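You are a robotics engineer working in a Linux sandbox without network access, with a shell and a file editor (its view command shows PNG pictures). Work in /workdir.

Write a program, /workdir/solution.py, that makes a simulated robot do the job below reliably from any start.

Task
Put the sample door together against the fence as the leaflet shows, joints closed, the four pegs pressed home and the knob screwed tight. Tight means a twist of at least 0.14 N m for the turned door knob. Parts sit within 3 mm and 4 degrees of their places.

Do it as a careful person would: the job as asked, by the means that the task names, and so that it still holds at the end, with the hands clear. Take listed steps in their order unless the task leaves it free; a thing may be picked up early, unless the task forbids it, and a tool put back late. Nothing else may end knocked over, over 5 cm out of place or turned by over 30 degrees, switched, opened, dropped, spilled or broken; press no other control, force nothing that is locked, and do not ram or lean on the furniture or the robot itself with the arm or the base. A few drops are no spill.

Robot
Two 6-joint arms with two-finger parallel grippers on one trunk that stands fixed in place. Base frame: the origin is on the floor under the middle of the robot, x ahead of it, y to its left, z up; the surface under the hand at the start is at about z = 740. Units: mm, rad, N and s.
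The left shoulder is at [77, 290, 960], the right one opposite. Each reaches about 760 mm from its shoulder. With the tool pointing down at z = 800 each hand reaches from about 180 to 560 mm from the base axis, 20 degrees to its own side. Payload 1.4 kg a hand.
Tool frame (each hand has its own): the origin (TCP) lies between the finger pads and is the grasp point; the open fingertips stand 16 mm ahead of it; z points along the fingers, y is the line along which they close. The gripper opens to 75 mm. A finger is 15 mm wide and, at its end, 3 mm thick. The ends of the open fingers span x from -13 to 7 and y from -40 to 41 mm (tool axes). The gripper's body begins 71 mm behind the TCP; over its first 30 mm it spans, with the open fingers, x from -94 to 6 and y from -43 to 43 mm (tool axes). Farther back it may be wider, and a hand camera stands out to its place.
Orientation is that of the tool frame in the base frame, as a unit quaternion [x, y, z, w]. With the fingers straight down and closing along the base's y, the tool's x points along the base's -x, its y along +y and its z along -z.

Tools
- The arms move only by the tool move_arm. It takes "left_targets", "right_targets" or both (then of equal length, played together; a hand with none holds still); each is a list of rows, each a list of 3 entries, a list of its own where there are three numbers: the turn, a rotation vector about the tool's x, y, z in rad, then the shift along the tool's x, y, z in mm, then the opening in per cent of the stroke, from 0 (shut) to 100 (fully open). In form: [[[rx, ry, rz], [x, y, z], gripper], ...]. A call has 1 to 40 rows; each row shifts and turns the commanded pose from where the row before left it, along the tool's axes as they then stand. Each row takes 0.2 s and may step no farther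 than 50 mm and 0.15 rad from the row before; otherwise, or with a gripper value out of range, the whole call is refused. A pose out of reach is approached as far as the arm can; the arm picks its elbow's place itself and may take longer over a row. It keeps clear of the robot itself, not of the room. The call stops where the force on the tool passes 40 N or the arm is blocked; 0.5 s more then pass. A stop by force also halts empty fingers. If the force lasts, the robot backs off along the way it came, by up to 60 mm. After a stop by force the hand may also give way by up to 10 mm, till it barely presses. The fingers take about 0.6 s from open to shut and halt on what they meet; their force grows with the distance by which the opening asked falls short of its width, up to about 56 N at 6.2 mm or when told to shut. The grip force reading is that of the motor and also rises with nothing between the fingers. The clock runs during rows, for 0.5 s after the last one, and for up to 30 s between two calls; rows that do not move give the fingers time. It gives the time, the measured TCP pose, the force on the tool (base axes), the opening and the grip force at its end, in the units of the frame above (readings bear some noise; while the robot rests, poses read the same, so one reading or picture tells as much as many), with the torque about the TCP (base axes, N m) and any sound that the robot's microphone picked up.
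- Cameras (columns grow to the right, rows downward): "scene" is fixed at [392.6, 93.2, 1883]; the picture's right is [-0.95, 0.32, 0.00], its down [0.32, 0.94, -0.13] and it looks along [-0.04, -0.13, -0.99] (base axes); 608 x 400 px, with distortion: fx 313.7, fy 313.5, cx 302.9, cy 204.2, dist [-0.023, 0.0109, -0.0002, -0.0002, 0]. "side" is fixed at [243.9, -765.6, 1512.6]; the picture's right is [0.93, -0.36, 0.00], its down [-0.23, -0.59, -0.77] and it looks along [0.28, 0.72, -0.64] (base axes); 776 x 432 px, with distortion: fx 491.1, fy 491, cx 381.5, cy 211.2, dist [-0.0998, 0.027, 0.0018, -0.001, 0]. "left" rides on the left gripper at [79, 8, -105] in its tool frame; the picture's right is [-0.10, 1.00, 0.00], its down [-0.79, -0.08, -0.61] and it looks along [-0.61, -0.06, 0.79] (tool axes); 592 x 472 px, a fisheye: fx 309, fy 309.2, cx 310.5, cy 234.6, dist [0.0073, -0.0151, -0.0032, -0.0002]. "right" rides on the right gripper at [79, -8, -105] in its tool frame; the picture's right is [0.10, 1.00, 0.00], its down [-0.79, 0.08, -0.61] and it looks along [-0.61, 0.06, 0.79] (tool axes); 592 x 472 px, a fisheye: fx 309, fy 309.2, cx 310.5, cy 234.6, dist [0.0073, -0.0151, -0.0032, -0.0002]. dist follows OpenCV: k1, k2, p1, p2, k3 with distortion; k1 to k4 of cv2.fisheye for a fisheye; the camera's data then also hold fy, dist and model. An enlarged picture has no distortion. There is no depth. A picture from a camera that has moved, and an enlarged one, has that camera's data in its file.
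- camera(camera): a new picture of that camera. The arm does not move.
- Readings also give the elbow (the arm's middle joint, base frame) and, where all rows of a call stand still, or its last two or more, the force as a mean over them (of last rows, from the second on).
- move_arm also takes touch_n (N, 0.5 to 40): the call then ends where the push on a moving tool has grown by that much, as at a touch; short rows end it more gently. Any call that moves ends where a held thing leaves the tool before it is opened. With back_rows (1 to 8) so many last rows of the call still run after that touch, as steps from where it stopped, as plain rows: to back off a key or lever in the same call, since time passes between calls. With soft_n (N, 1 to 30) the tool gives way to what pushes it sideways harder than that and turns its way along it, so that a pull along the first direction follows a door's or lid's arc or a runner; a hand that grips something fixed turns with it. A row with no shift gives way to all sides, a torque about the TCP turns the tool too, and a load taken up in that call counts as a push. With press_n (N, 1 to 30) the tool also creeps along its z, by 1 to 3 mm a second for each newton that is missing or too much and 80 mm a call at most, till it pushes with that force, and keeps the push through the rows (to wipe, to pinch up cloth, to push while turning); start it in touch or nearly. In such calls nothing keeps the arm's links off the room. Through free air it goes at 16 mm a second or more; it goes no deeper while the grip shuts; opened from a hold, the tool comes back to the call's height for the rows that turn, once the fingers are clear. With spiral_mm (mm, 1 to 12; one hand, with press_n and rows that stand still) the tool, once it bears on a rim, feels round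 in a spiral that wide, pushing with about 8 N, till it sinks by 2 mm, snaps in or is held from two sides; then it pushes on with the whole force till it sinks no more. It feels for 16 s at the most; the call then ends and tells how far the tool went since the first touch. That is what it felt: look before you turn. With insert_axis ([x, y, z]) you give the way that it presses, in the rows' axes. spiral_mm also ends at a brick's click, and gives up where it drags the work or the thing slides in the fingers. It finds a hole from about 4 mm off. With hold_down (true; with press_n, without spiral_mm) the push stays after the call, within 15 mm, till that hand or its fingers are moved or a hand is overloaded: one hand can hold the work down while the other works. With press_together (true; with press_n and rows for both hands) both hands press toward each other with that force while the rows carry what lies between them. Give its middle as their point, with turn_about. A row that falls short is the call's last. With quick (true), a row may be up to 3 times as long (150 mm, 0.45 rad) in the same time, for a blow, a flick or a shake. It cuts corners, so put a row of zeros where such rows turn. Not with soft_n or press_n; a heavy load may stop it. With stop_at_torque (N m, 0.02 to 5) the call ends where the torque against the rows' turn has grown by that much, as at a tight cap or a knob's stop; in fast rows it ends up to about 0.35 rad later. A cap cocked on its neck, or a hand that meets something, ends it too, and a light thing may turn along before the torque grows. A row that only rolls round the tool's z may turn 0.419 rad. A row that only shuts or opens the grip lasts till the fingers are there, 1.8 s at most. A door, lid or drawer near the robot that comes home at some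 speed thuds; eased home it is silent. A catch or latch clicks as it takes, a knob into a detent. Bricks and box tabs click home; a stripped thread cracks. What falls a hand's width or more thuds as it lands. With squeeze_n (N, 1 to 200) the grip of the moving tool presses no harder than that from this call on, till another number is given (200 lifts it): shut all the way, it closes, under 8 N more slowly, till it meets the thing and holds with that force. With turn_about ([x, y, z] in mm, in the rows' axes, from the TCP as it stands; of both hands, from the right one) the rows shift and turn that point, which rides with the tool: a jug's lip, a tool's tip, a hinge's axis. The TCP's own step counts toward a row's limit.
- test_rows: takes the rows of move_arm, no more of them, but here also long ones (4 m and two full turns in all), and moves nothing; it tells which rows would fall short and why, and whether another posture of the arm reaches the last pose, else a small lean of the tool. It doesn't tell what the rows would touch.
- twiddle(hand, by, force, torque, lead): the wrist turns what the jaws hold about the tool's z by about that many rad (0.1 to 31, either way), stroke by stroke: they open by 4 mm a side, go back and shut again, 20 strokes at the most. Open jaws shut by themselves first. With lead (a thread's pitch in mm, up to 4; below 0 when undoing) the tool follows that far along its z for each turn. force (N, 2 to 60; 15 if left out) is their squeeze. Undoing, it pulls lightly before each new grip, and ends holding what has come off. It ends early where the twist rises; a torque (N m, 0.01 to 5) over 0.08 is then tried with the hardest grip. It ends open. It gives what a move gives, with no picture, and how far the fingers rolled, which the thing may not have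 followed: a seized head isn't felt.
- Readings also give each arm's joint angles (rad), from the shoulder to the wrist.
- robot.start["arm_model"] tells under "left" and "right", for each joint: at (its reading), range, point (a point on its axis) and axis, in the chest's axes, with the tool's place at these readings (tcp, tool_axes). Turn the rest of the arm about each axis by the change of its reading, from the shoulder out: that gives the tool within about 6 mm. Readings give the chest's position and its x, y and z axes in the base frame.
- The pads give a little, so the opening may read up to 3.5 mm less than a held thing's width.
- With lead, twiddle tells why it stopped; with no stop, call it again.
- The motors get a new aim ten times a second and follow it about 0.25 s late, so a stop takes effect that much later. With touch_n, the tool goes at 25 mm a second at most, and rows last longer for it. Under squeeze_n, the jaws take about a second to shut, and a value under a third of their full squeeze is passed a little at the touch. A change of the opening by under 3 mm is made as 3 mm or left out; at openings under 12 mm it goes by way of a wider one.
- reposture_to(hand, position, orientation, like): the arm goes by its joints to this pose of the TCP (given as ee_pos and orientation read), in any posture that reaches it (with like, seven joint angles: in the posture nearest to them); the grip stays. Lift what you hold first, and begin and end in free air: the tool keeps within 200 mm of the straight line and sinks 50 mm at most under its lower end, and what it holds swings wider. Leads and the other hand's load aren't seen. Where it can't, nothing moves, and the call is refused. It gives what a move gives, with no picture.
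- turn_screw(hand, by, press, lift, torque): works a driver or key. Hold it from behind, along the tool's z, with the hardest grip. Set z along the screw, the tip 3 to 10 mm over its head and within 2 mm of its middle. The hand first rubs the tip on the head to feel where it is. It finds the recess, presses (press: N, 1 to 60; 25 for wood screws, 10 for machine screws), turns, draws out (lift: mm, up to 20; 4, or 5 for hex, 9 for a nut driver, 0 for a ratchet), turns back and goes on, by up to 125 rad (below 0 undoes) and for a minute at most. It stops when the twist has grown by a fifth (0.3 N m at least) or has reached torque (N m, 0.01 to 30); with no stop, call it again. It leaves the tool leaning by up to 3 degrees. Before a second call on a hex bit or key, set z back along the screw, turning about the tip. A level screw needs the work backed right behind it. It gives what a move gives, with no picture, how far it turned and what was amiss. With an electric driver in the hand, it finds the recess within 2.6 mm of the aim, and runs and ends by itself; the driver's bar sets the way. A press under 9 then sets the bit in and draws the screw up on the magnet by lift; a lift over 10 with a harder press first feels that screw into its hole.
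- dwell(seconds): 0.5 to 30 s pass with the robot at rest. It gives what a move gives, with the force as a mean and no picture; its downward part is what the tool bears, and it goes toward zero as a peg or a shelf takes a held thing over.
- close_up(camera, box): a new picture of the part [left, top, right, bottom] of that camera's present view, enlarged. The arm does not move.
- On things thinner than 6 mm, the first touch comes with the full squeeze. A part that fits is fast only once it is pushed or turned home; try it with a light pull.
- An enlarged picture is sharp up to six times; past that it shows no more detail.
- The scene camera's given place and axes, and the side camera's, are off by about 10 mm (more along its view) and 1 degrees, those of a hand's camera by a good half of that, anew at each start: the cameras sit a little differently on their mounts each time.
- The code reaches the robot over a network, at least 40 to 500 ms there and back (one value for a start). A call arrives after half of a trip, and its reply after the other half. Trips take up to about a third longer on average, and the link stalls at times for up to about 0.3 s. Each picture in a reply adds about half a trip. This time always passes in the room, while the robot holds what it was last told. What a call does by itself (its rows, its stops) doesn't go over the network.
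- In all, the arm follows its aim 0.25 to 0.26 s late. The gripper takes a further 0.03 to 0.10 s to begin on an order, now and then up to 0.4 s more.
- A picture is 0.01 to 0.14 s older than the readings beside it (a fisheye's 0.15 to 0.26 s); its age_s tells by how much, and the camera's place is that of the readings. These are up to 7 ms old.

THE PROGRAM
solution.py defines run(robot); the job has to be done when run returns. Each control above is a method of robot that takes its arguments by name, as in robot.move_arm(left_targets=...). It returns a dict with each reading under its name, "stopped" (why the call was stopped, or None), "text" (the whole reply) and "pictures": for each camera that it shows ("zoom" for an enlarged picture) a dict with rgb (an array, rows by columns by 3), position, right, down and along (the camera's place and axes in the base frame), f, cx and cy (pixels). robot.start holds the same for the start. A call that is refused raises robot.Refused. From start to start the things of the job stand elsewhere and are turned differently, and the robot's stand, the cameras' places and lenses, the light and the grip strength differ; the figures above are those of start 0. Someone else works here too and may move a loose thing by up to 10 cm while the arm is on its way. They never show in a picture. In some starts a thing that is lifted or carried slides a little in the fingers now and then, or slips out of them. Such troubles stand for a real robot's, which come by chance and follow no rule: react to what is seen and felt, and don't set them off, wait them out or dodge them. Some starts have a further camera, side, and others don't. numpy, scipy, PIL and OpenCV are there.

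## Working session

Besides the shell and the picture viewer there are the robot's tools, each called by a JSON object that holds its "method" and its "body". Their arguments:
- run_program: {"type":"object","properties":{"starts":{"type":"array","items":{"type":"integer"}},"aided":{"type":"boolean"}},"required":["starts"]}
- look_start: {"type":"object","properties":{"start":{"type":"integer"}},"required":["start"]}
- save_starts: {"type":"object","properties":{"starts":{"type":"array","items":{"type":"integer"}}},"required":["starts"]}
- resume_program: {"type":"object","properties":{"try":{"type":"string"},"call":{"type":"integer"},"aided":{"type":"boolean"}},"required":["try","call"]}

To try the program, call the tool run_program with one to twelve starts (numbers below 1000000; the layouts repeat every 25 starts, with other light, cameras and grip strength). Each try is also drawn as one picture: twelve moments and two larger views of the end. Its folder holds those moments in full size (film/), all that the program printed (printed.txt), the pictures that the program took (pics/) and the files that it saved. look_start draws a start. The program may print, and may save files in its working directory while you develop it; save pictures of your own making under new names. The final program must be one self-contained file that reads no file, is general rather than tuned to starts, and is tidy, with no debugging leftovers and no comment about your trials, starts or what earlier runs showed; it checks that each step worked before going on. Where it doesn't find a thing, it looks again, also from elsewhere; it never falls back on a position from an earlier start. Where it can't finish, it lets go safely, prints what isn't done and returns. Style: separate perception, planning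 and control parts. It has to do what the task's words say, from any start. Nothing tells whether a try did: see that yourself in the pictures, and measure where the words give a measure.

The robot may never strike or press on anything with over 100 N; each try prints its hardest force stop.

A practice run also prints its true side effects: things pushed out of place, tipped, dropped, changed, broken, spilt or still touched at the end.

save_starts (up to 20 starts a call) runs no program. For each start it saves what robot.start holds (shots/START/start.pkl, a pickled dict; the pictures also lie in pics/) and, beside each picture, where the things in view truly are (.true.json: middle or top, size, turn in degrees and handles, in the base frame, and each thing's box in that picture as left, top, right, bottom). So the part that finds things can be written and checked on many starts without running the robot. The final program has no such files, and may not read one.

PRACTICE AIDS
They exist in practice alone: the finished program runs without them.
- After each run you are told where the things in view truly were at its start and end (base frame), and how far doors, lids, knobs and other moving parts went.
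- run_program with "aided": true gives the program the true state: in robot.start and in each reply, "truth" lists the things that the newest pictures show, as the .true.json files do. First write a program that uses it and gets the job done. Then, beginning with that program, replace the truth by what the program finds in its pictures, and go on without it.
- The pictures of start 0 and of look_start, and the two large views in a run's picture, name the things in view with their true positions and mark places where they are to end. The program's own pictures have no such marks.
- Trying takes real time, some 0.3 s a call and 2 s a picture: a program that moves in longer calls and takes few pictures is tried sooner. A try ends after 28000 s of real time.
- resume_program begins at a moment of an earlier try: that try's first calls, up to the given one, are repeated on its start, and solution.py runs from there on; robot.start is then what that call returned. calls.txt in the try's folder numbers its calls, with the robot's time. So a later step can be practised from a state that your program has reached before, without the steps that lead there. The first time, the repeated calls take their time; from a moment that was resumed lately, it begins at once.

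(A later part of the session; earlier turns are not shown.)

```bash
cd /workdir && cat src/38_bench.py
```

```text
# ----------------------------------------------------------------------------
# Perception: keeping track of the bench
# ----------------------------------------------------------------------------

LIKELY_KIT = flat(485, -30, 0, TABLE_HEIGHT + KIT_HEIGHT)
LEAST_DOUBT = level_doubt(0.3, 0.12)
STILL_THERE = 0.28


class Trouble(Exception):
    """A step didn't work out."""


def on_sight_line(eye, seen, before):
    """A picture hardly tells how far off a small thing is. In the hand it stays put, or it slides along its axis."""
    sight, away = unit(seen[:3, 3] - eye), before[:3, 3] - eye
    distance = sight @ away
    if np.linalg.norm(distance * sight - away) > 1.6 and abs(sight @ before[:3, 2]) < 0.9:
        distance = np.linalg.lstsq(np.stack([sight, before[:3, 2]], axis=1), away, rcond=None)[0][0]
    return pose(eye + distance * sight, seen[:3, :3])


class Bench:
    """Where the kit and its parts are, as the cameras have shown them.

    The parts that are built in, each with its place in the finished door, make up the frame.
    """

    def __init__(self, robot):
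        self.robot = robot
        self.kit = Body("kit", np.eye(4))
        self.parts = []
        self.built_in = {}
        self.ties = {}
        self.mistaken = []
        self.kit_pose = LIKELY_KIT
        self.felt = {}
        self.stale = True

    @property
    def bodies(self):
        return [self.kit] + self.parts

    def others(self, *parts):
        return [body for body in self.bodies if body not in parts]

    def of_kind(self, kind):
        return [part for part in self.parts if part.kind == kind]

    def missing(self, kind):
        return LOOSE_PARTS[kind] - len(self.of_kind(kind))

    def tie(self, part, host, place):
        """A part that sits fast on another is no longer judged by itself: it goes where its host goes."""
        self.ties[part] = host, inverse(host.pose) @ place
        self.move_tied()

    def move_tied(self):
        for part, (host, place) in self.ties.items():
            part.pose = host.pose @ place

    def release(self, part):
        """A part no longer counts as built in, and neither do those that came after it."""
        members = list(self.built_in)
        for member in members[members.index(part):] if part in members else ():
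            del self.built_in[member]
            self.ties.pop(member, None)

    def frame(self):
        """All that is built in as one body. Its pose tells how far it is off its place."""
        stile, place = next(iter(self.built_in.items()))
        return Body("frame", stile.pose @ inverse(place), level_doubt(1.5, 1), joined_shape(self.built_in))

    def move_frame(self, frame, tolerance):
        """Put each part that is built in where the frame has it, unless it is about there already."""
        for part, place in self.built_in.items():
            there = frame.pose @ shifted(place, z=part.pose[2, 3] - place[2, 3])
            if np.any(np.abs(gap(part.pose, there)) > tolerance):
                part.pose, part.doubt = there, np.maximum(part.doubt, level_doubt(1.5, 1))
        self.move_tied()

    def find_frame(self, views):
        if self.built_in:
            self.move_frame(search_frame(views, self.others(*self.built_in), self.frame()), spread(5, 4))

    @contextlib.contextmanager
    def frame_as_one(self):
        """For a while, the frame stands in for its parts."""
        frame = self.frame()
        self.parts = [part for part in self.parts if part not in self.built_in] + [frame]
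        try:
            yield frame
        finally:
            self.parts = [part for part in self.parts if part is not frame] + list(self.built_in)
            self.move_frame(frame, 0)

    def unsettle(self):
        """After a push, any part of the door may have moved a little."""
        for part in self.parts:
            if abs(part.middle[1]) < 140:
                part.doubt = np.maximum(part.doubt, level_doubt(1.2, 1))

    def overview(self):
        """Enlarged views of the kit and the table round it from the scene camera."""
        picture = self.robot.camera(camera="scene")["pictures"]["scene"]
        whole = find_kit(picture, self.kit_pose)
        if whole is None:
            raise Trouble("the kit board doesn't show in the scene camera")
        self.kit_pose = stated_pose(picture) @ inverse(whole.pose)
        views = []
        for y in (-310, 0, 310):
            corners = whole.pixels(np.array(box((-230, 190), (y - 190, y + 190), (0,)), float))
            limits = np.r_[np.maximum(corners.min(axis=0), 0), np.minimum(corners.max(axis=0), whole.size - 1)]
            picture = self.robot.close_up(camera="scene", box=[int(limit) for limit in limits])["pictures"]["zoom"]
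            place = inverse(self.kit_pose) @ stated_pose(picture)
            doubt = spread(2, 0.2, 4, 0.3) * (1, 1 if y else 0.1, 1, 1, 1, 1)
            view = View(picture, place, about_origin(place, np.diag(doubt ** 2)))
            view.balance([self.kit], whole.felt)
            Fit(view, self.bodies, [self.kit], {}, (5, 4, 3, 2))
            views.append(view)
        return views

    def survey(self):
        """With both hands empty and out of the way, check the known parts and find the missing ones."""
        views = self.overview()
        self.find_frame(views)
        known, self.parts, unsure = self.parts or [Body("grooved stile", flat(FENCE_X - 19, 0), level_doubt(2, 1))], [], []
        pegged = any(part.kind == "peg" for part in self.built_in)
        for part in known:
            view, rest = clearest(views, part.middle), [self.kit] + [other for other in known if other is not part]
            seen = part.copy(level_doubt(1.5, 1))
            if part in self.ties or pegged and part in self.built_in:
                self.parts.append(part)
            elif examine(view, rest, seen)[0] > STILL_THERE:
                moved = np.linalg.norm(seen.middle - part.middle)
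                part.pose = seen.pose if moved > 4 and part not in self.built_in else part.pose
                part.doubt = seen.doubt if moved > 2 else part.doubt
                self.parts.append(part)
            elif (standing_out(view, rest + [part], part) or 0) > 0.4:
                (self.parts if part in self.built_in else unsure).append(part)
            else:
                self.release(part)
        self.find_missing(views, self.mistaken)
        for part in unsure:
            if self.missing(part.kind) and not any(overlap(part, other) for other in self.parts):
                self.parts.append(part)
        self.stale = False

    def find_missing(self, views, ruled_out=()):
        for peg in pegs_in_holder():
            if self.missing("peg") and not any(overlap(peg, other) for other in [*self.parts, *ruled_out]):
                self.parts += [peg] * bool(examine(clearest(views, peg.middle), self.bodies, peg.copy(0))[0] > STILL_THERE)
        for kind in LOOSE_PARTS:
            if self.missing(kind):
                self.parts += search(views, self.bodies, kind, self.missing(kind), ruled_out)

    def hand_view(self, arm):
        """A picture from a hand, set where the arm's calibration has it."""
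        picture = arm.picture()
        if arm.mount is None:
            rough = View(picture, arm.tool @ arm.stated_mount, None)
            rough.balance(self.bodies + hand_bodies(arm.tool, arm.opening))
            arm.mount = fit_mount(picture, arm.stated_mount, np.diag(spread(6, 0.4) ** 2), arm.opening, rough.felt)[0].pose
        camera, covariance = arm.calibration.expect(arm.joints, arm.play, arm.mount)
        view = View(picture, camera, covariance, hand_bodies(arm.tool, arm.opening))
        if arm.held:
            arm.held.pose = arm.tool @ arm.hold
            view.riders.append(arm.held)
        view.balance(self.bodies + view.riders, self.felt.get(arm.side))
        return view

    def align(self, view, unsure):
        """Fit a hand's camera, and the parts, to its picture."""
        bodies = self.bodies + view.riders
        wanted = [body for body in bodies if body.kind not in ("fingers", "palm") and body not in self.ties]
        priors = {item: item.pose for item in [view] + wanted}
        ahead = carry(view.pose, [[0, 0, 150]])
        if pixel_doubt(view, ahead, view.pose[:3, 3], view.covariance) > 5:
            place_camera(view, bodies)
            view.balance(bodies, view.felt)
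            priors.update({rider: rider.pose for rider in view.riders})
        fit = Fit(view, bodies, wanted, priors)
        for body in (body for body in unsure if body in wanted):
            alone = fit_alone(view, bodies, body, fit.priors[body])
            if alone.beats(fit, body):
                fit = Fit(view, bodies, wanted, fit.priors | {body: alone.priors[body]}, (4, 2.5, 2))
            body.pose = fit.poses[body]
        return fit

    def look(self, arm, *unsure):
        """Look through a hand's camera. This corrects the arm's calibration, the parts in view and the one held."""
        view = self.hand_view(arm)
        unsure = [*unsure, arm.held] if arm.held else unsure
        before = {body: body.pose for body in self.parts + view.riders}
        expected, covariance = view.pose, view.covariance
        for widening in (1, 3, 8):
            view.covariance = covariance * widening ** 2
            fit = self.align(view, unsure)
            if fit.share > 0.4:
                break
            view.pose = expected
            for body, place in before.items():
                body.pose = place
        else:
            raise Trouble(f"the kit doesn't show as expected in the {arm.side} camera")
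        arm.calibration.learn(view.pose, fit.covariance)
        self.felt[arm.side] = view.felt
        if arm.held:
            tool = view.pose @ inverse(arm.mount)
            if arm.held.kind in ROUND_PARTS and arm.held.doubt[2] > 1:
                arm.held.pose = on_sight_line(view.pose[:3, 3], arm.held.pose, tool @ arm.hold)
            arm.hold = inverse(tool) @ arm.held.pose
        for part in (part for part in self.parts if part not in self.ties):
            if fit.counts[part] > 100 and fit.shares[part] < 0.4:
                self.follow(view, part, fit.shares[part])
            elif fit.shares[part] > 0.3 and is_level(part):
                part.doubt = np.maximum(fit.doubts[part], LEAST_DOUBT)
            elif not is_level(part):
                bring_to_rest(part, view.pose[:3, 3], self.others(part))
        self.move_tied()
        return view, fit

    def follow(self, view, part, share):
        """Look near by for a part that fits badly where it was. One that is built in can't have gone far by itself."""
        seen = part.copy(level_doubt(6, 3))
        score = examine(view, self.others(part), seen)[0]
        plausible = part not in self.built_in or np.linalg.norm(seen.middle - part.middle) < 5
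        if plausible and score > max(FOUND, share + 0.1):
            part.pose, part.doubt = seen.pose, np.maximum(part.doubt, level_doubt(1, 0.5))
        elif share < 0.2:
            self.stale = True
            if part in self.built_in and part.kind in FLAT_PARTS:
                raise Trouble("the frame isn't where it was")

    def inspect(self, arm, part):
        """Look at a part before touching it: is it there, and which way round? If not, is it near by?"""
        part.doubt = np.maximum(part.doubt, level_doubt(2, 1.5))
        view, _ = self.look(arm, part)
        others = self.others(part)
        loose = part.kind in LOOSE_PARTS and part not in self.built_in
        options = [part.copy(level_doubt(2, 1.5))]
        if loose and part.kind in FLAT_PARTS:
            options.append(reversed_body(options[0]))
            if at_the_edge(*part.middle[:2]).any():
                options += layings(part.kind, *part.middle[:2], yaw_of(part.pose), others)
        elif loose and part.bottom > ground(others, part.middle) - 2:
            options += postures(part.kind, view.pose[:3, 3], part.middle, others)
        score, seen = likeliest(view, others, options)
        if score < STILL_THERE:
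            self.stale = True
            seen = next(iter(search([view], others, part.kind, 1)), None) if loose else None
        if seen is None:
            if loose and part.kind in ROUND_PARTS:
                self.parts.remove(part)
                self.mistaken.append(part)
            elif part.kind in ROUND_PARTS:
                self.release(part)
            raise Trouble(f"the {part.kind} isn't where it was")
        if seen is not options[0]:
            part.pose, part.doubt = seen.pose, seen.doubt
```

```bash
cd /workdir && cat src/70_job.py
```

```text
# ----------------------------------------------------------------------------
# The job
# ----------------------------------------------------------------------------

TRIES = 8


class Job:
    """Does whatever the bench shows to be next in the leaflet's order, till nothing is left."""

    def __init__(self, robot):
        self.worker = Worker(robot)
        self.bench = self.worker.bench
        self.door = Door(self.bench)
        self.begun = set()
        self.tries = collections.Counter()
        self.pushes = collections.Counter()
        self.silent = collections.Counter()
        self.closed_at = None
        self.tight = False

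    def next_step(self):
        """What isn't done yet, and the method with its arguments that does it; None when the door is finished."""
        filled, strays = self.door.filled(), self.door.strays()
        empty = next((slot for slot in SLOTS if slot not in filled), None)
        short = self.short_slots(filled)
        holes = [] if empty else [functools.partial(self.door.hole, slot, side, filled[slot]) for slot, side in HOLES]
        pegged = [self.door.standing_at("peg", hole()) in self.bench.ties for hole in holes]
        wanted = empty.kind if empty else "knob" if all(pegged) else "peg"
        astray = self.door.is_astray()
        if strays and (short or astray or [part.kind for part in strays] != [wanted]):
            return f"clearing the {strays[0].kind} out of the way", self.clear, strays[0]
        if astray:
            return "bringing the frame back to the fence", self.bring_back
        upcoming = TONGUED if TONGUED in filled and filled[TONGUED].pose[0, 3] < TONGUED.mouth - 10 else empty
        crooked = set(short) <= {upcoming} and self.crooked_rail(upcoming, filled)
        if crooked:
            return f"squaring the rails for {upcoming.name}", self.square, crooked, filled[crooked]
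        if short:
            last = list(filled)[-1]
            slot = next((slot for slot in short if slot in RAILS and last is not TONGUED), last)
            return f"pushing {slot.name} home", self.push_home, slot, filled[slot]
        if not empty and abs(filled[TONGUED].pose[1, 3]) > (1.2 if self.tight else 2.5):
            return "squaring the door", self.shift, filled[TONGUED], lambda: 0.0
        if empty:
            return f"laying {empty.name}", self.lay, empty
        if not all(pegged):
            number = pegged.index(False)
            return f"pressing peg {number + 1} home", self.fit_peg, holes[number], filled[HOLES[number][0]], self.door.hole(*HOLES[number])
        if not self.tight:
            return "screwing the knob tight", self.fit_knob, functools.partial(self.door.stud, filled[TONGUED])
        return None

    def short_slots(self, filled):
        """The slots whose parts have yet to be pushed home.

        The tongued stile takes all others along. It is closed by a firm push, and again if it has given since.
        """
        if TONGUED in filled and filled[TONGUED].pose[0, 3] > TONGUED.mouth:
            return [TONGUED] if self.closed_at is None or filled[TONGUED].pose[0, 3] < self.closed_at - 0.9 else []
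        return [slot for slot, part in filled.items() if slot.lacking(part) > HOME]

    def crooked_rail(self, slot, filled):
        """The rail whose rear tenon has to be set right before a slot's part can come in; None if both will do."""
        if slot not in (*BOARDS, TONGUED):
            return None
        outward = [(self.door.tenon(rail, filled[rail], -1)[1] - filled[GROOVED].pose[1, 3]) * side - HOLE_Y
                   for rail, side in zip(RAILS, both(1))]
        narrowest, widest, skew = (-1.2, 1.2, 2.5) if slot is TONGUED else (-2.5, 6, 3.5)
        if narrowest < sum(outward) < widest and abs(outward[1] - outward[0]) / 2 < skew:
            return None
        return RAILS[np.argmax(np.abs(outward))]

    def choose(self, kind, goal):
        """The loose part of a kind to take next: one that is in the way, else the nearest that a hand can take."""
        if not any(part.kind == kind for part in self.door.loose()):
            self.worker.survey()
            self.worker.scout(kind)
        strays = self.door.strays()

        def rank(part):
            awkward = part.has_fallen or part.bottom < -5 or not is_level(part)
            return part not in strays, awkward, round(part.middle[0] / 20), -abs(part.middle[1])
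        parts = sorted((part for part in self.door.loose() if part.kind == kind), key=rank)
        if not parts:
            raise Trouble(f"no loose {kind} is to be seen")
        return next((part for part in parts if len(parts) == 1 or self.worker.planner.fetch(part, goal)), parts[0])

    def clear(self, part):
        self.worker.take(part, Goal([], usual_grips(part.kind)), aside=True)

    def lay(self, slot, part=None):
        """Set a part down at the entry of its slot. One that has got stuck on its way in is drawn back first."""
        arm = self.worker.take(part or self.choose(slot.kind, slot.goal), slot.goal)
        if part and arm.load[0, 3] > slot.entry[0, 3] + 2:
            self.worker.withdraw(arm, slot.entry[0, 3])
        self.pushes[slot] = 0
        tolerance = spread(1.5, 1.5, 1.2, 1) if slot in BOARDS else np.r_[1.5, 0.6, spread(0, 0.7, 1.2, 1)[2:]]
        point = (-slot.rear * 99, 1, 0) if slot in RAILS else (0, 0, 0)
        self.worker.put(arm, lambda: self.door.entry(slot), tolerance, point)

    def push_home(self, slot, part):
        """Push a part home, more firmly each time. A rail that is caught at its mortise is set straight first.

        A part that stays short after all that is laid anew.
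        """
        tries = self.pushes[slot]
        self.pushes[slot] += 1
        inside = part.pose[0, 3] > slot.mouth + 12
        if tries >= (5 if inside or slot is TONGUED else 3) and slot.lacking(part) > HOME and not self.door.is_pegged:
            self.bench.release(part)
            self.lay(slot, part)
        elif slot is TONGUED:
            self.close(part, tries)
        else:
            if tries and slot in RAILS and not inside:
                place = self.door.straight(slot, part) @ flat(0, -0.7 * tries)
                self.worker.steer(part, shoulder_grips(-slot.rear), place)
            hanging = math.copysign(55, yaw_of(part.pose)) if slot in BOARDS and abs(yaw_of(part.pose)) > 0.045 else 0
            self.worker.shove(part, lambda: self.door.home(slot, part), slot.rear_face, min(3 + 4 * tries, 12), hanging)
        if slot.lacking(part) <= HOME:
            self.pushes[slot] = 0
            filled = self.door.filled()
            for held in RAILS if slot is TONGUED else {slot} & {*BOARDS}:
                self.bench.tie(filled[held], filled[GROOVED], filled[GROOVED].pose @ inverse(GROOVED.place) @ held.place)

    def close(self, stile, tries):
        """Line the tongued stile up and push it over the tenons. If one end hangs back, that end is pushed level first."""
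        line = functools.partial(self.door.middle_line, TONGUED)
        if stile.pose[0, 3] < TONGUED.mouth + 4 and abs(line() - stile.pose[1, 3]) > ON_LINE / (2 if tries else 1):
            self.shift(stile, line)
        x, yaw = stile.pose[0, 3], yaw_of(stile.pose)
        if abs(yaw) > 0.02 and TONGUED.mouth - 3 < x < TONGUED.place[0, 3] - 4:
            aim = flat(x + HOLE_Y * abs(yaw) + 2, stile.pose[1, 3])
            self.worker.shove(stile, lambda: aim, TONGUED.rear_face, 4.0, math.copysign(80, yaw))
            return
        self.worker.shove(stile, lambda: self.door.home(TONGUED, stile), TONGUED.rear_face, 8.0,
                          mouth=TONGUED.mouth if x < TONGUED.mouth + 4 else None, slack=ON_LINE * (1.5 + 0.4 * tries))
        if TONGUED.lacking(stile) <= 2:
            self.closed_at = min(stile.pose[0, 3], TONGUED.place[0, 3] + 0.3)

    def shift(self, stile, line):
        """Push the tongued stile by one of its ends till its middle lies on a line."""
        face = (0, 1 if stile.pose[1, 3] > line() else -1)
        self.worker.inch(stile, lambda: shifted(stile.pose, y=line() - stile.pose[1, 3]), face)

    def square(self, slot, rail):
        self.worker.steer(rail, tenon_grips(slot.rear), self.door.straight(slot, rail))

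    def bring_back(self):
        """Push the frame in line with the stops, and then between them to the fence."""
        self.worker.survey()
        if self.door.is_astray():
            self.closed_at = None
            with self.bench.frame_as_one() as frame:
                if not any(self.push_frame(frame) for _ in range(16)):
                    raise Trouble("it doesn't go in between the stops")

    def push_frame(self, frame):
        """Give the frame its next push, and tell if that was the last.

        If only one end has got in, it is pushed over to its stop, which leaves room for the other end.
        """
        def off_line():
            return carry(frame.pose, (FENCE_X, 0, 0))[1]
        planner = self.worker.planner
        inside = carry(frame.pose, [(FENCE_X, y, 0) for y in both(130)])[:, 0] > STOP_X + 1.5
        if abs(off_line()) > 6 or abs(yaw_of(frame.pose)) > (0.12 if inside.any() else 0.04):
            push = planner.slide(frame)
            if push is None:
                raise Trouble("no hand can push it the right way")
            self.worker.shove(frame, lambda: frame.pose @ push[2], push[0], along=push[1])
            return False
        if inside.sum() == 1:
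            side = 1 if inside[1] else -1
            along = next((x for x in (105, 60) if planner.can_push(frame, (0, -side), x, frame.pose)), 20)
            self.worker.inch(frame, lambda: shifted(frame.pose, y=1.6 * side - off_line()), (0, -side), along)
        x, force = (0, 8.0) if inside.all() else (STOP_X + 8 - FENCE_X, 0.0)
        self.worker.shove(frame, lambda: flat(x, off_line()), (-1, 0), force, round(footing(frame.shape)[0][1]))
        return inside.all()

    def fit_peg(self, hole, stile, home):
        """A peg is home once it has been heard to snap in. If it stays high, the frame is closed again first."""
        goal = Goal([hole(), raised(hole(), PEG_SEAT - THICKNESS)], usual_grips("peg"))
        standing = self.door.standing_at("peg", hole())
        peg = standing or self.choose("peg", goal)
        arm = self.worker.take(peg, goal)
        self.bench.release(peg)
        snaps = arm.snaps
        if standing:
            self.worker.sink(arm, hole())
        else:
            self.worker.seek(arm, hole)
        self.worker.press(arm, snaps)
        height = max(arm.load[2, 3], PEG_SEAT)
        self.bench.built_in[peg] = raised(home, height - THICKNESS)
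        self.worker.let_go(arm, pose((*hole()[:2, 3], height)))
        if arm.snaps == snaps:
            if height > PEG_SEAT + 3:
                self.closed_at = None
                raise Trouble("the peg sticks in its hole")
            self.silent[peg] += 1
            if self.silent[peg] < 3:
                raise Trouble("the peg hasn't snapped in")
            print(f"While {self.task}: it is down as far as it goes, but it wasn't heard to snap in.")
        self.bench.tie(peg, stile, raised(hole(), PEG_SEAT - THICKNESS))

    def fit_knob(self, stud):
        goal = Goal([raised(stud(), -8)], round_grips("knob", (TURNING_TILT,)))
        knob = self.door.standing_at("knob", stud())
        if knob is None:
            knob = self.choose("knob", goal)
            self.worker.start_thread(self.worker.take(knob, goal), stud)
        self.bench.built_in[knob] = raised(TONGUED.place, THICKNESS)
        grip = goal.grips[0]
        arm = max(self.worker.arms, key=lambda arm: np.subtract(*self.worker.planner.sweep(arm, knob.pose, grip.tool))
                  - 0.8 * arm.parked)
        self.worker.screw(arm, knob, stud, grip)
        self.tight, self.closed_at = True, None

    def advance(self):
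        """Do the next step. Tells if there was none left."""
        if self.bench.stale:
            self.worker.survey()
        self.door.note_progress()
        step = self.next_step()
        if step is None:
            return True
        self.task, method, *arguments = step
        if self.task not in self.begun:
            self.begun.add(self.task)
            self.tries.clear()
        self.tries[self.task] += 1
        method(*arguments)
        return False

    def run(self):
        self.task = "finding the parts"
        for _ in range(120):
            try:
                if self.advance():
                    self.worker.survey()
                    if self.next_step() is None:
                        print("The door is finished.")
                        return
            except Trouble as trouble:
                print(f"While {self.task}: {trouble}.")
                self.tries["trouble"] += 0.4
                with contextlib.suppress(Trouble):
                    self.worker.recover()
            if max(self.tries.values(), default=0) > TRIES:
                break
        print(f"Not done: {self.task} and the steps after it.")
        with contextlib.suppress(Trouble):
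            self.worker.recover()
            for arm in self.worker.arms:
                self.worker.park(arm)


def run(robot):
    Job(robot).run()
```

```bash
cd /workdir && cat src/40_planning.py
```

```text
# ----------------------------------------------------------------------------
# Planning: grips
# ----------------------------------------------------------------------------

DOWN = np.diag([-1.0, 1.0, -1.0])
FINGERTIP = 16.0
STROKE = 75.0
TRAVEL_HEIGHT = 50.0
FINGER_ROOM = 8.0
FINGER_BACKS = 1.8
JOINT_ROOM = 0.06
LAYING_ROOM = 2.0
HOME = 2.5
TURNING_TILT = 11
HAND = Shape([Solid(box((-94, 6), both(43), (-71, -101)), BLACK), Solid(box((60, 100), both(30), (-90, -125)), BLACK)],
             step=8)
SPINS = [flat(0, 0, angle) for angle in np.radians(np.arange(0, 360, 15))]


def pointing(x, y, z, yaw, tilt):
    """A tool pose with the fingertips over (x, y) and z above the ground, swung forward by tilt."""
    turn = rotation((0, 0, yaw)) @ rotation((0, -tilt, 0)) @ DOWN
    return pose((x, y, z + 6.5 * abs(math.sin(tilt))), turn) @ pose((0, 0, -FINGERTIP))


def raised(place, height):
    return shifted(place, z=height)


def facing(place, yaw):
    """A level pose at the same point."""
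    return flat(*place[:2, 3], yaw, place[2, 3])


def levelled(place):
    """A flat part's pose, tipped level about its middle."""
    middle = carry(place, (0, 0, THICKNESS / 2))
    return flat(*middle[:2], yaw_of(place), middle[2] - THICKNESS / 2)


def clamped(kind, hold):
    """How a part lies in the hand once the pads have shut on it: square to them and midway between."""
    if kind in FLAT_PARTS or abs(hold[1, 2]) > 0.7:
        axis = hold[:3, np.abs(hold[1, :2]).argmax() if kind in FLAT_PARTS else 2]
        turn = rotation(np.cross(axis * np.sign(axis[1]), (0, 1, 0)))
    else:
        turn = rotation(np.cross(hold[:3, 2], unit(hold[:3, 2] * (1, 0, 1))))
    middle = SHAPES[kind].middle
    return pose(carry(hold, middle) * (1, 0, 1), turn @ hold[:3, :3]) @ pose(-middle)


class Grip:
    """A way to hold or push a part: the tool's pose in the part's frame, the opening to come with and a cost."""

    def __init__(self, tool, width, cost, room=FINGER_ROOM):
        self.tool = tool
        self.width = width
        self.opening = width + 2 * room
        self.cost = cost


@functools.lru_cache(maxsize=None)
def flat_grips(kind, offsets=(0, -25, 25, -50, 50), tilts=(0, 10, 20, 30, 40), height=3, room=FINGER_ROOM):
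    """Grips across a flat part, along its length and with the hand leaning along it."""
    shape = SHAPES[kind]
    size = shape.high - shape.low
    along = 0.0 if size[0] > size[1] else math.pi / 2
    return [Grip(flat(*shape.middle[:2], yaw) @ pointing(offset + 7 * math.tan(tilt), 0, height, 0, tilt),
                 size[:2].min(), (offset / 45) ** 2 + 2 * (tilt - 0.1) ** 2 + (height - 3 + FINGER_ROOM - room) / 3, room)
            for yaw, offset, tilt in itertools.product((along, along + math.pi), offsets, np.radians(tilts))]


def awkward_grips(part):
    """Shallow and narrow grips for a flat part that is hemmed in, rolled with it if it leans."""
    tipped = inverse(levelled(part.pose)) @ part.pose
    grips = []
    for share in (0,) if is_level(part) else (0, 0.5, 1):
        for height, room in itertools.product((3, 6, 9), (8, 5, 3.5)):
            for grip in flat_grips(part.kind, (0, -35, 35, -65, 65), (0, 20, 35), height, room):
                tool = blend(pose((0, 0, 9)), tipped @ pose((0, 0, 9)), share) @ pose((0, 0, -9)) @ grip.tool
                section = carry(inverse(tool) @ tipped, part.shape.points)
                section = section[np.abs(section[:, 0]) < 12]
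                across = section[section[:, 2] < FINGERTIP - 2, 1]
                if len(across) and np.ptp(across) > np.ptp(section[:, 1]) - 6:
                    centred = tool @ pose((0, (section[:, 1].max() + section[:, 1].min()) / 2, 0))
                    grips.append(Grip(centred, np.ptp(section[:, 1]), grip.cost + 2 * lean_of(tipped) * (1 - share), room))
    return grips


def pinching(x, z, tilt, floor=0.0):
    """A tool pose with the pads on a point in the plane y = 0, as far as the floor allows."""
    height = max(z - 8.5 * math.cos(tilt) - 6.5 * abs(math.sin(tilt)), floor + 1.6)
    return pointing(x + 8.5 * math.sin(tilt), 0, height, 0, tilt)


@functools.lru_cache(maxsize=None)
def round_grips(kind, tilts):
    """Grips on the top of a peg, which leave its foot free to enter a hole, or round the head of the knob."""
    grips = []
    for yaw, tilt in itertools.product(np.radians((0, -30, 30, -60, 60, -90, 90)), np.radians(tilts)):
        tool = pointing(2.3 - 6.1 * math.cos(tilt), 0, 21, 0, tilt) if kind == "peg" else pinching(0, KNOB_HEAD, tilt)
        grips.append(Grip(flat(0, 0, yaw) @ tool, 8 if kind == "peg" else 31, yaw ** 2 + tilt ** 2))
    return grips


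def fallen_grips(part, resting):
    """Grips on a round part that has fallen over, in which it can be put on the mat in a resting pose.

    They go across it, with the hand leaning along it, or on its ends; on the neck of a knob that is upside down.
    """
    axis, size = part.pose[:3, 2], part.shape.high - part.shape.low
    along = math.atan2(axis[1], axis[0])
    if axis[2] < -0.9:
        ways = [(1, 22, yaw, 0) for yaw in np.radians(np.arange(0, 360, 30))]
    else:
        ways = [(size[2] - 7.5, size[0], along + math.pi, 0), (size[2] - 7.5, size[0], along, 3)]
        ways += [(size[2] / 2, size[2], along + turn, 0.5) for turn in both(math.pi / 2)]
    tilts = np.radians((-43, -39, -35, -20, 0, 20, 35, 40, 42, 44, 47, 50))
    grips = []
    for (height, width, yaw, cost), tilt, (shift, room) in itertools.product(ways, tilts, ((0, 8), (0, 4), (-4.5, 8), (4.5, 8))):
        x, y, z = carry(part.pose, (0, 0, height))
        tool = inverse(part.pose) @ flat(x, y, yaw) @ pinching(shift, z, tilt, part.bottom)
        if any(hand_fits(raised(resting, -KIT_HEIGHT) @ spin @ tool, width + 2 * room, []) for spin in SPINS):
            grips.append(Grip(tool, width, cost + 3 * tilt ** 2 + abs(shift) / 4 + (FINGER_ROOM - room) / 4, room))
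    return grips


def on_its_side(kind):
    """The pose in which a round part is laid down, with a little room under it for the fingertips."""
    return raised(leaning_over(kind, math.pi / 2), LAYING_ROOM)


def usual_grips(kind):
    return flat_grips(kind) if kind in FLAT_PARTS else round_grips(kind, (0, TURNING_TILT, 20, 28, 35, 40, 45))


@functools.lru_cache(maxsize=None)
def pushers(shape, face, along=0):
    """Ways to set the fingers against the side of a flat thing that faces along (x, y), so far along that side.

    They are wide open on a long side that faces along x, nearly shut on a rail's line and shut on a side toward y.
    """
    part = Body("part", np.eye(4), shape=shape)
    if face[1]:
        spot, opening, tilts = (along, 0), 0.0, (0, 10, 20, 30, 40, 47)
    elif shape is SHAPES["rail"] or abs(along) >= HOLE_Y:
        spot, opening, tilts = (0, along or 1), 12.0, (10, 16, 22, 28, 35, 42)
    else:
        spot, opening, tilts = (0, along), STROKE, (0, 5, 10, 15, 20, 25, 32, 40, 47)
    outward = np.array([*face, 0.0])
    grips = []
    for yaw, tilt in itertools.product((0, math.pi), np.radians(tilts)):
        ahead = 12 * math.tan(tilt) * math.cos(yaw) * abs(face[1])
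        tool = pointing(spot[0] + ahead, spot[1], 4.5, yaw, tilt)
        fingers = carry(tool, finger_shape(opening).points)
        fingers, away = fingers[fingers[:, 2] < THICKNESS], np.max(shape.corners @ outward) + 30
        for step, count in ((4, 75), (0.2, 21)):
            touching = depth_in(part, fingers + (away - step * np.arange(count))[:, None, None] * outward).max(axis=1) > 0
            away -= step * (touching.argmax() - 1)
        if touching.any():
            away += FINGER_BACKS * abs(face[1]) - 0.2
            grips.append(Grip(shifted(tool, *away * outward), opening, 3 * (tilt - 0.55 + 0.3 * abs(face[1])) ** 2, room=0))
    return grips


def footing(shape):
    """The middle of a flat thing's sole, and the mean square of the sole's distance from there."""
    sole = shape.points[shape.points[:, 2] < 0.1, :2]
    return sole.mean(axis=0), sole.var(axis=0).sum()


def slides(frame):
    """Pushes on the frame: the face, how far along it, and the step that friction lets the frame take in its own axes.

    A push through the middle of its sole shifts it, and one near a corner turns it too.
    """
    middle, inertia = footing(frame.shape)
    for face, way in itertools.product(((-1, 0), (1, 0), (0, -1), (0, 1)), (7, 12, 20, 30, 45)):
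        centre = middle[abs(face[0])]
        for along in (round(centre), *(both(HOLE_Y) if face[0] else (-40, 60, 105))):
            lever = along - centre
            shift = way / (1 + lever ** 2 / inertia)
            turn = shift * lever * (face[0] - face[1]) / inertia
            step = flat(*middle, turn / 2) @ flat(*np.multiply(face, -shift), turn / 2) @ flat(*-middle)
            yield face, along, step


@functools.lru_cache(maxsize=None)
def tenon_grips(end):
    """Ways to take the tenon at a rail's +x or -x end between the fingertips."""
    return [Grip(pointing(end * 91, 1, 4, math.pi * (end > 0), tilt), 24, 3 * (tilt - 0.45) ** 2, room=13)
            for tilt in np.radians((10, 20, 27, 35, 42))]


@functools.lru_cache(maxsize=None)
def shoulder_grips(end):
    """Ways to take a rail across, close to the shoulder at its +x or -x end."""
    return [Grip(pointing(end * 60, 0, 4, math.pi * (end < 0), tilt), 37, 3 * (tilt - 0.3) ** 2)
            for tilt in np.radians((10, 20, 30, 40, 47))]


# ----------------------------------------------------------------------------
# Planning: which hand, which grip and by way of where
# ----------------------------------------------------------------------------

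LANE = Body("lane", np.eye(4), shape=Shape([Solid(box((-165, FENCE_X), both(142), (-20, 40)), UNKNOWN)], step=500))


def room(points, bodies):
    """At least how far points lie from all these bodies."""
    centre = points.mean(axis=0)
    reach = np.linalg.norm(points - centre, axis=1).max() + 15
    near = [body for body in bodies
            if np.linalg.norm(body.middle - centre) < reach + np.linalg.norm(body.shape.high - body.shape.low) / 2]
    return min([15.0, points[:, 2].min() + KIT_HEIGHT] + [-depth_in(body, points).max() for body in near])


def outline_of(part, place):
    """Points round a part, at a height where they meet the other things on the mat."""
    return carry(place, part.shape.points[::5] * (1, 1, 0) + (0, 0, 13.5))


def hand_fits(tool, opening, bodies):
    fingers = carry(tool, finger_shape(float(round(opening))).points[::3])
    return room(fingers, bodies) > 1.5 and room(carry(tool, HAND.points), bodies) > 10


def grip_frame(arm, kind, place):
    """The frame that a part's grips are given in: level for a flat part, facing the arm for a round one that stands."""
    if kind not in ROUND_PARTS:
        return levelled(place)
    return facing(place, arm.calibration.bearing(place)) if lean_of(place) < 0.6 else place


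def fits_at(arm, kind, grip, places, bodies):
    return all(hand_fits(grip_frame(arm, kind, place) @ grip.tool, grip.opening, bodies) for place in places)


def strain(arm, kind, grips, places):
    """For each grip and place, a cost that grows as the joints near their ends, there or above it."""
    tools = np.array([grip_frame(arm, kind, place) for place in places]) @ np.array([grip.tool for grip in grips])[:, None]
    high = tools.copy()
    high[..., 2, 3] += TRAVEL_HEIGHT
    margins = arm.calibration.margins(np.array([tools, high]).reshape(-1, 4, 4)).reshape(2, *tools.shape[:2]).min(axis=0)
    costs = np.where(margins > JOINT_ROOM, 0.1 / np.maximum(margins, JOINT_ROOM) ** 1.3, np.inf)
    return costs + np.array([[grip.cost] for grip in grips]) + 0.4 * arm.parked


class Planner:
    """Chooses hands, grips and places for what the bench shows."""

    def __init__(self, arms, bench):
        self.arms = arms
        self.bench = bench

    def way(self, part, grips, places, arms=None):
        """The arm and grip that serve best at all these poses of a part, with room for the fingers; None if none does."""
        bodies = self.bench.others(part)
        rated = [(cost, arm, grip) for arm in (arms or self.arms) if grips
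                 for cost, grip in zip(strain(arm, part.kind, grips, places).max(axis=1), grips) if cost < np.inf]
        for _, arm, grip in sorted(rated, key=lambda option: option[0]):
            if fits_at(arm, part.kind, grip, places, bodies):
                return arm, grip
        return None

    def sweep(self, arm, knob, tool):
        """The headings between which a hand can turn a knob: its left and right ends."""
        yaws = arm.calibration.bearing(knob) + np.radians(np.arange(-130, 131, 5))
        margins = arm.calibration.margins(np.array([facing(knob, yaw) @ tool for yaw in yaws]))
        runs = [list(run) for good, run in itertools.groupby(range(len(yaws)), lambda i: margins[i] > 0.12) if good]
        longest = max(runs, key=len, default=[0])
        return yaws[longest[-1]], yaws[longest[0]]

    def free_places(self, part, aside, lying):
        """Poses in which a part rests on the mat with room all round it; aside means out of the door's way."""
        bodies = self.bench.others(part) + [LANE] * aside
        yaws = np.radians((0, 90, 180, 270) if part.kind in FLAT_PARTS else (90, 135, 180, 225, 270) if lying else (0,))
        resting = on_its_side(part.kind) if lying else np.eye(4)
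        places = []
        for x, y, yaw in itertools.product(range(-120, 101, 20), range(-390, 391, 30), yaws):
            points = outline_of(part, flat(x, y, yaw))
            if np.all(np.abs(points[:, :2]) < KIT_HALF - 4 - 30 * lying) and room(points, bodies) > 13:
                places.append(flat(x, y, yaw) @ resting)
        return places

    def leg(self, part, arms, grips, ends, places):
        """For each place, the least cost of carrying a part between it and the ends in one grip."""
        costs, bodies = [np.full(len(places), np.inf)], self.bench.others(part)
        for arm in arms:
            at_ends = strain(arm, part.kind, grips, ends).max(axis=1) if ends else np.array([grip.cost for grip in grips])
            best = [index for index in np.argsort(at_ends)[:12 if ends else 24]
                    if at_ends[index] < np.inf and fits_at(arm, part.kind, grips[index], ends, bodies)]
            if best:
                chosen = [grips[index] for index in best]
                costs += list(np.maximum(strain(arm, part.kind, chosen, places), at_ends[best, None]))
        return np.min(costs, axis=0)

    def stopover(self, part, goal, aside, holder=None, lying=False):
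        """Where to set a part down so that it can go on to its goal: the arm, the grip and the place; None if nowhere.

        A round part that is in the hand may be thought of as spun about its axis.
        """
        if holder:
            spins = SPINS if part.kind in ROUND_PARTS else SPINS[:1]
            tool = inverse(holder.hold)
            if part.kind in FLAT_PARTS:
                tool = raised(tool, max(0, 2 - carry(tool, finger_shape(STROKE).corners)[:, 2].min()))
            arms, grips, starts = [holder], [Grip(spin @ tool, holder.opening, 0) for spin in spins], []
        else:
            arms, grips, starts = self.arms, usual_grips(part.kind), [part.pose]
        places = self.free_places(part, aside, lying)
        if not places:
            return None
        total = self.leg(part, arms, grips, starts, places)
        total += np.minimum(self.leg(part, self.arms, goal.grips, goal.places, places), 50)
        total += [sum(np.linalg.norm(gap(place, end)[:3]) for end in (part.pose, *goal.places[:1])) / 600 for place in places]
        plans = []
        for index in np.argsort(total)[:60 if holder else 15]:
            way = self.way(part, grips, [*starts, places[index]], arms) if total[index] < np.inf else None
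            plans += [(*way, places[index])] if way else []
            about = [shifted(places[index], x, y, -LAYING_ROOM) for x in both(6) for y in both(6)]
            if way and (not lying or self.way(part, goal.grips, about)):
                return plans[-1]
        return next(iter(plans), None)

    def parking(self, arm, goal, aside):
        """Where to set down what a hand holds. A round part that it can't stand up is laid so that it can be next."""
        part = arm.held
        plan = self.stopover(part, goal, aside, arm) or (aside and self.stopover(part, goal, False, arm))
        if plan or part.kind in FLAT_PARTS:
            return plan
        righting = fallen_grips(Body(part.kind, leaning_over(part.kind, math.pi / 2)), np.eye(4))
        return self.stopover(part, Goal([], righting), True, arm, lying=True)

    def fetch(self, part, goal, aside=False):
        """How to pick a part up: the arm, the grip and whether that grip serves at the goal; None if it can't be done."""
        if part.has_fallen:
            way = (self.way(part, fallen_grips(part, np.eye(4)), [part.pose])
                   or self.way(part, fallen_grips(part, on_its_side(part.kind)), [part.pose]))
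            return way and (*way, False)
        if is_level(part):
            way = None if aside else self.way(part, goal.grips, [part.pose, *goal.places])
            if way:
                return *way, True
            way = self.stopover(part, goal, aside)
            if way:
                return *way[:2], False
        way = self.way(part, awkward_grips(part) if part.kind in FLAT_PARTS else usual_grips(part.kind), [part.pose])
        return way and (*way, False)

    def drag(self, part, goal):
        """Where to draw a board or stile that lies out of reach: the face to draw by and the place; None if nowhere."""
        side = 1 if part.pose[0, 0] > 0 else -1
        best = None
        for distance in range(20, 141, 20):
            place = part.pose @ flat(-side * distance, 0)
            points = outline_of(part, place)
            if room(points, self.bench.others(part)) < 6 or points[:, 0].min() < -KIT_HALF[0]:
                break
            if self.way(part, flat_grips(part.kind), [place]):
                best = (side, 0), place
                if self.way(part, flat_grips(part.kind, tilts=(0, 10, 20, 30)), [shifted(place, x=20), *goal.places]):
                    break
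        return best

    def can_push(self, part, face, along, place):
        return self.way(part, pushers(part.shape, face, along), [part.pose @ flat(*np.multiply(face, 6)), place])

    def slide(self, frame):
        """The push that brings the frame best in line with the stops, without meeting anything."""
        middle, bodies = np.r_[footing(frame.shape)[0], 0], self.bench.others(frame)
        least = min(room(outline_of(frame, frame.pose), bodies) - 0.3, 3)

        def cost(step):
            x, y, _ = carry(frame.pose @ step, middle) - middle
            return math.hypot(0.3 * (x + 50), y, 180 * yaw_of(frame.pose @ step))
        for face, along, step in sorted(slides(frame), key=lambda push: cost(push[2])):
            places = [frame.pose @ blend(np.eye(4), step, share) for share in (0.5, 1)]
            if all(room(outline_of(frame, place), bodies) > least for place in places):
                if self.can_push(frame, face, along, places[-1]):
                    return face, along, step
        return None


# ----------------------------------------------------------------------------
# Planning: the door
# ----------------------------------------------------------------------------

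class Goal:
    """The poses in which a part has to be held, and the grips that will do for that."""

    def __init__(self, places, grips):
        self.places = places
        self.grips = grips


class Slot:
    """Where a flat part belongs. It is set down at the entry and pushed along x; at the mouth it meets the frame."""

    def __init__(self, name, kind, place, entry, mouth):
        self.name = name
        self.kind = kind
        self.place = place
        self.entry = shifted(place, x=entry - place[0, 3])
        self.mouth = mouth
        self.rear = -1 if place[0, 0] > 0 else 1
        self.rear_face = (self.rear, 0)
        self.goal = Goal([self.entry], flat_grips(kind))

    def lacking(self, part):
        """How far a part is short of its place."""
        return self.place[0, 3] - part.pose[0, 3]

    def has_on_track(self, part):
        off = gap(self.place, part.pose)
        return (part.kind == self.kind and is_level(part) and np.all(np.abs(off[1:]) < spread(10, 8, 3)[1:])
                and self.entry[0, 3] - 15 < part.pose[0, 3] < self.place[0, 3] + 6)


SLOTS = [Slot("the grooved stile", "grooved stile", flat(112, 0), 76, 84),
         Slot("the right rail", "rail", flat(21, -111), -11, -3),
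         Slot("the left rail", "rail", flat(21, 111, math.pi), -11, -3),
         *(Slot(f"board {number + 1}", "board", flat(75 - 36 * number, 0), -103, -62) for number in range(4)),
         Slot("the tongued stile", "tongued stile", flat(-70, 0), -112, -97)]
GROOVED, RAILS, BOARDS, TONGUED = SLOTS[0], SLOTS[1:3], SLOTS[3:7], SLOTS[7]
HOLES = [(slot, side) for slot in (GROOVED, TONGUED) for side in both(1)]


class Door:
    """Tells from the bench how far the door has got."""

    def __init__(self, bench):
        self.bench = bench

    @property
    def is_pegged(self):
        return any(part.kind == "peg" for part in self.bench.built_in)

    def built(self):
        """The parts that are built in, by their slots."""
        return {slot: part for slot in SLOTS for part, place in self.bench.built_in.items() if np.all(place == slot.place)}

    def is_astray(self):
        """Whether the frame has left its place between the stops."""
        return any(not slot.has_on_track(part) or slot is GROOVED and slot.lacking(part) > 12
                   for slot, part in self.built().items())

    def filled(self):
        """The part in each slot, or on its way in, up to the first empty slot."""
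        parts = self.built()
        for slot in () if self.is_astray() else (slot for slot in SLOTS if slot not in parts):
            found = [part for part in self.bench.parts if slot.has_on_track(part) and part not in parts.values()]
            if not found:
                break
            parts[slot] = min(found, key=slot.lacking)
        return parts

    def note_progress(self):
        """The parts that have come home, one after the other, are built in."""
        for slot, part in itertools.takewhile(lambda pair: pair[0].lacking(pair[1]) <= HOME, self.filled().items()):
            self.bench.built_in[part] = slot.place

    def loose(self):
        filled = self.filled()
        placed = [*filled.values(), *self.bench.built_in]
        if TONGUED in filled:
            placed += [self.standing_at("peg", self.hole(slot, side, filled[slot])) for slot, side in HOLES]
            placed.append(self.standing_at("knob", self.stud(filled[TONGUED])))
        return [part for part in self.bench.parts if part not in placed]

    def strays(self):
        """Loose parts that are in the door's way, or that lean on another part. The highest come first."""
        def leaning(part):
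            others = self.bench.others(part, self.bench.kit)
            return not is_level(part) and room(carry(part.pose, part.shape.points), others) < 2 < part.middle[2] - 9
        found = [part for part in self.loose() if leaning(part) or depth_in(LANE, carry(part.pose, part.shape.points)).max() > 0]
        return sorted(found, key=lambda part: -part.middle[2])

    def tenon(self, slot, part, end):
        """The middle of the tip of a rail's front (1) or rear (-1) tenon."""
        return carry(part.pose, (-end * slot.rear * 99, 1, THICKNESS / 2))

    def middle_line(self, slot):
        """The y along which a slot's part has to come in."""
        parts = self.filled()
        if slot in RAILS and GROOVED in parts:
            return slot.place[1, 3] + parts[GROOVED].pose[1, 3]
        if slot is not GROOVED and all(rail in parts for rail in RAILS):
            return np.mean([self.tenon(rail, parts[rail], -1)[1] for rail in RAILS])
        return slot.place[1, 3]

    def entry(self, slot):
        return shifted(slot.entry, y=self.middle_line(slot) - slot.entry[1, 3])

    def straight(self, slot, rail):
        """A rail's pose if it lay square to its mortise, as far in as it is."""
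        return shifted(slot.place, x=-slot.lacking(rail), y=self.filled()[GROOVED].pose[1, 3])

    def home(self, slot, part):
        """Where to push a part: to its place, but along its own line as long as it is short of the mouth."""
        stile = self.filled().get(GROOVED)
        if slot is TONGUED:
            return shifted(slot.place, y=self.middle_line(slot) if part.pose[0, 3] < slot.mouth + 12 else part.pose[1, 3])
        return slot.place if slot is GROOVED or stile is None else shifted(slot.place, y=stile.pose[1, 3])

    def hole(self, slot, side, stile=None):
        """The top of a peg's hole, in a stile that is in its place unless it is given."""
        inset = HOLE_INSET if slot is TONGUED else -HOLE_INSET
        return pose(carry(stile.pose if stile else slot.place, (inset, side * HOLE_Y, THICKNESS)))

    def stud(self, stile=None):
        return pose(carry(stile.pose if stile else TONGUED.place, (0, 0, STUD_TOP)))

    def standing_at(self, kind, place):
        """The peg that stands in a hole, or the knob on the stud; None if there is none."""
        for part in self.bench.of_kind(kind):
            off = part.pose[:3, 3] - place[:3, 3]
            if not part.has_fallen and np.linalg.norm(off[:2]) < 6 and off[2] < -2:
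                return part
        return None


class Seeker:
    """Where a hole or the stud may truly lie, relative to where it is seen."""

    CAPTURE = 0.85

    def __init__(self):
        self.spots = np.array(list(itertools.product(np.arange(-3, 3.1, 0.25), repeat=2)))
        self.chances = np.exp(-0.5 * np.square(self.spots / 0.8).sum(axis=1))

    def caught(self, offsets, blur):
        return ndtr((self.CAPTURE - np.linalg.norm(self.spots - offsets[..., None, :], axis=-1)) / blur)

    def best(self):
        return self.spots[np.argmax(self.caught(self.spots, 0.5) @ self.chances)]

    def missed(self, offset):
        self.chances *= 1 - 0.9 * self.caught(offset, 0.25)
```

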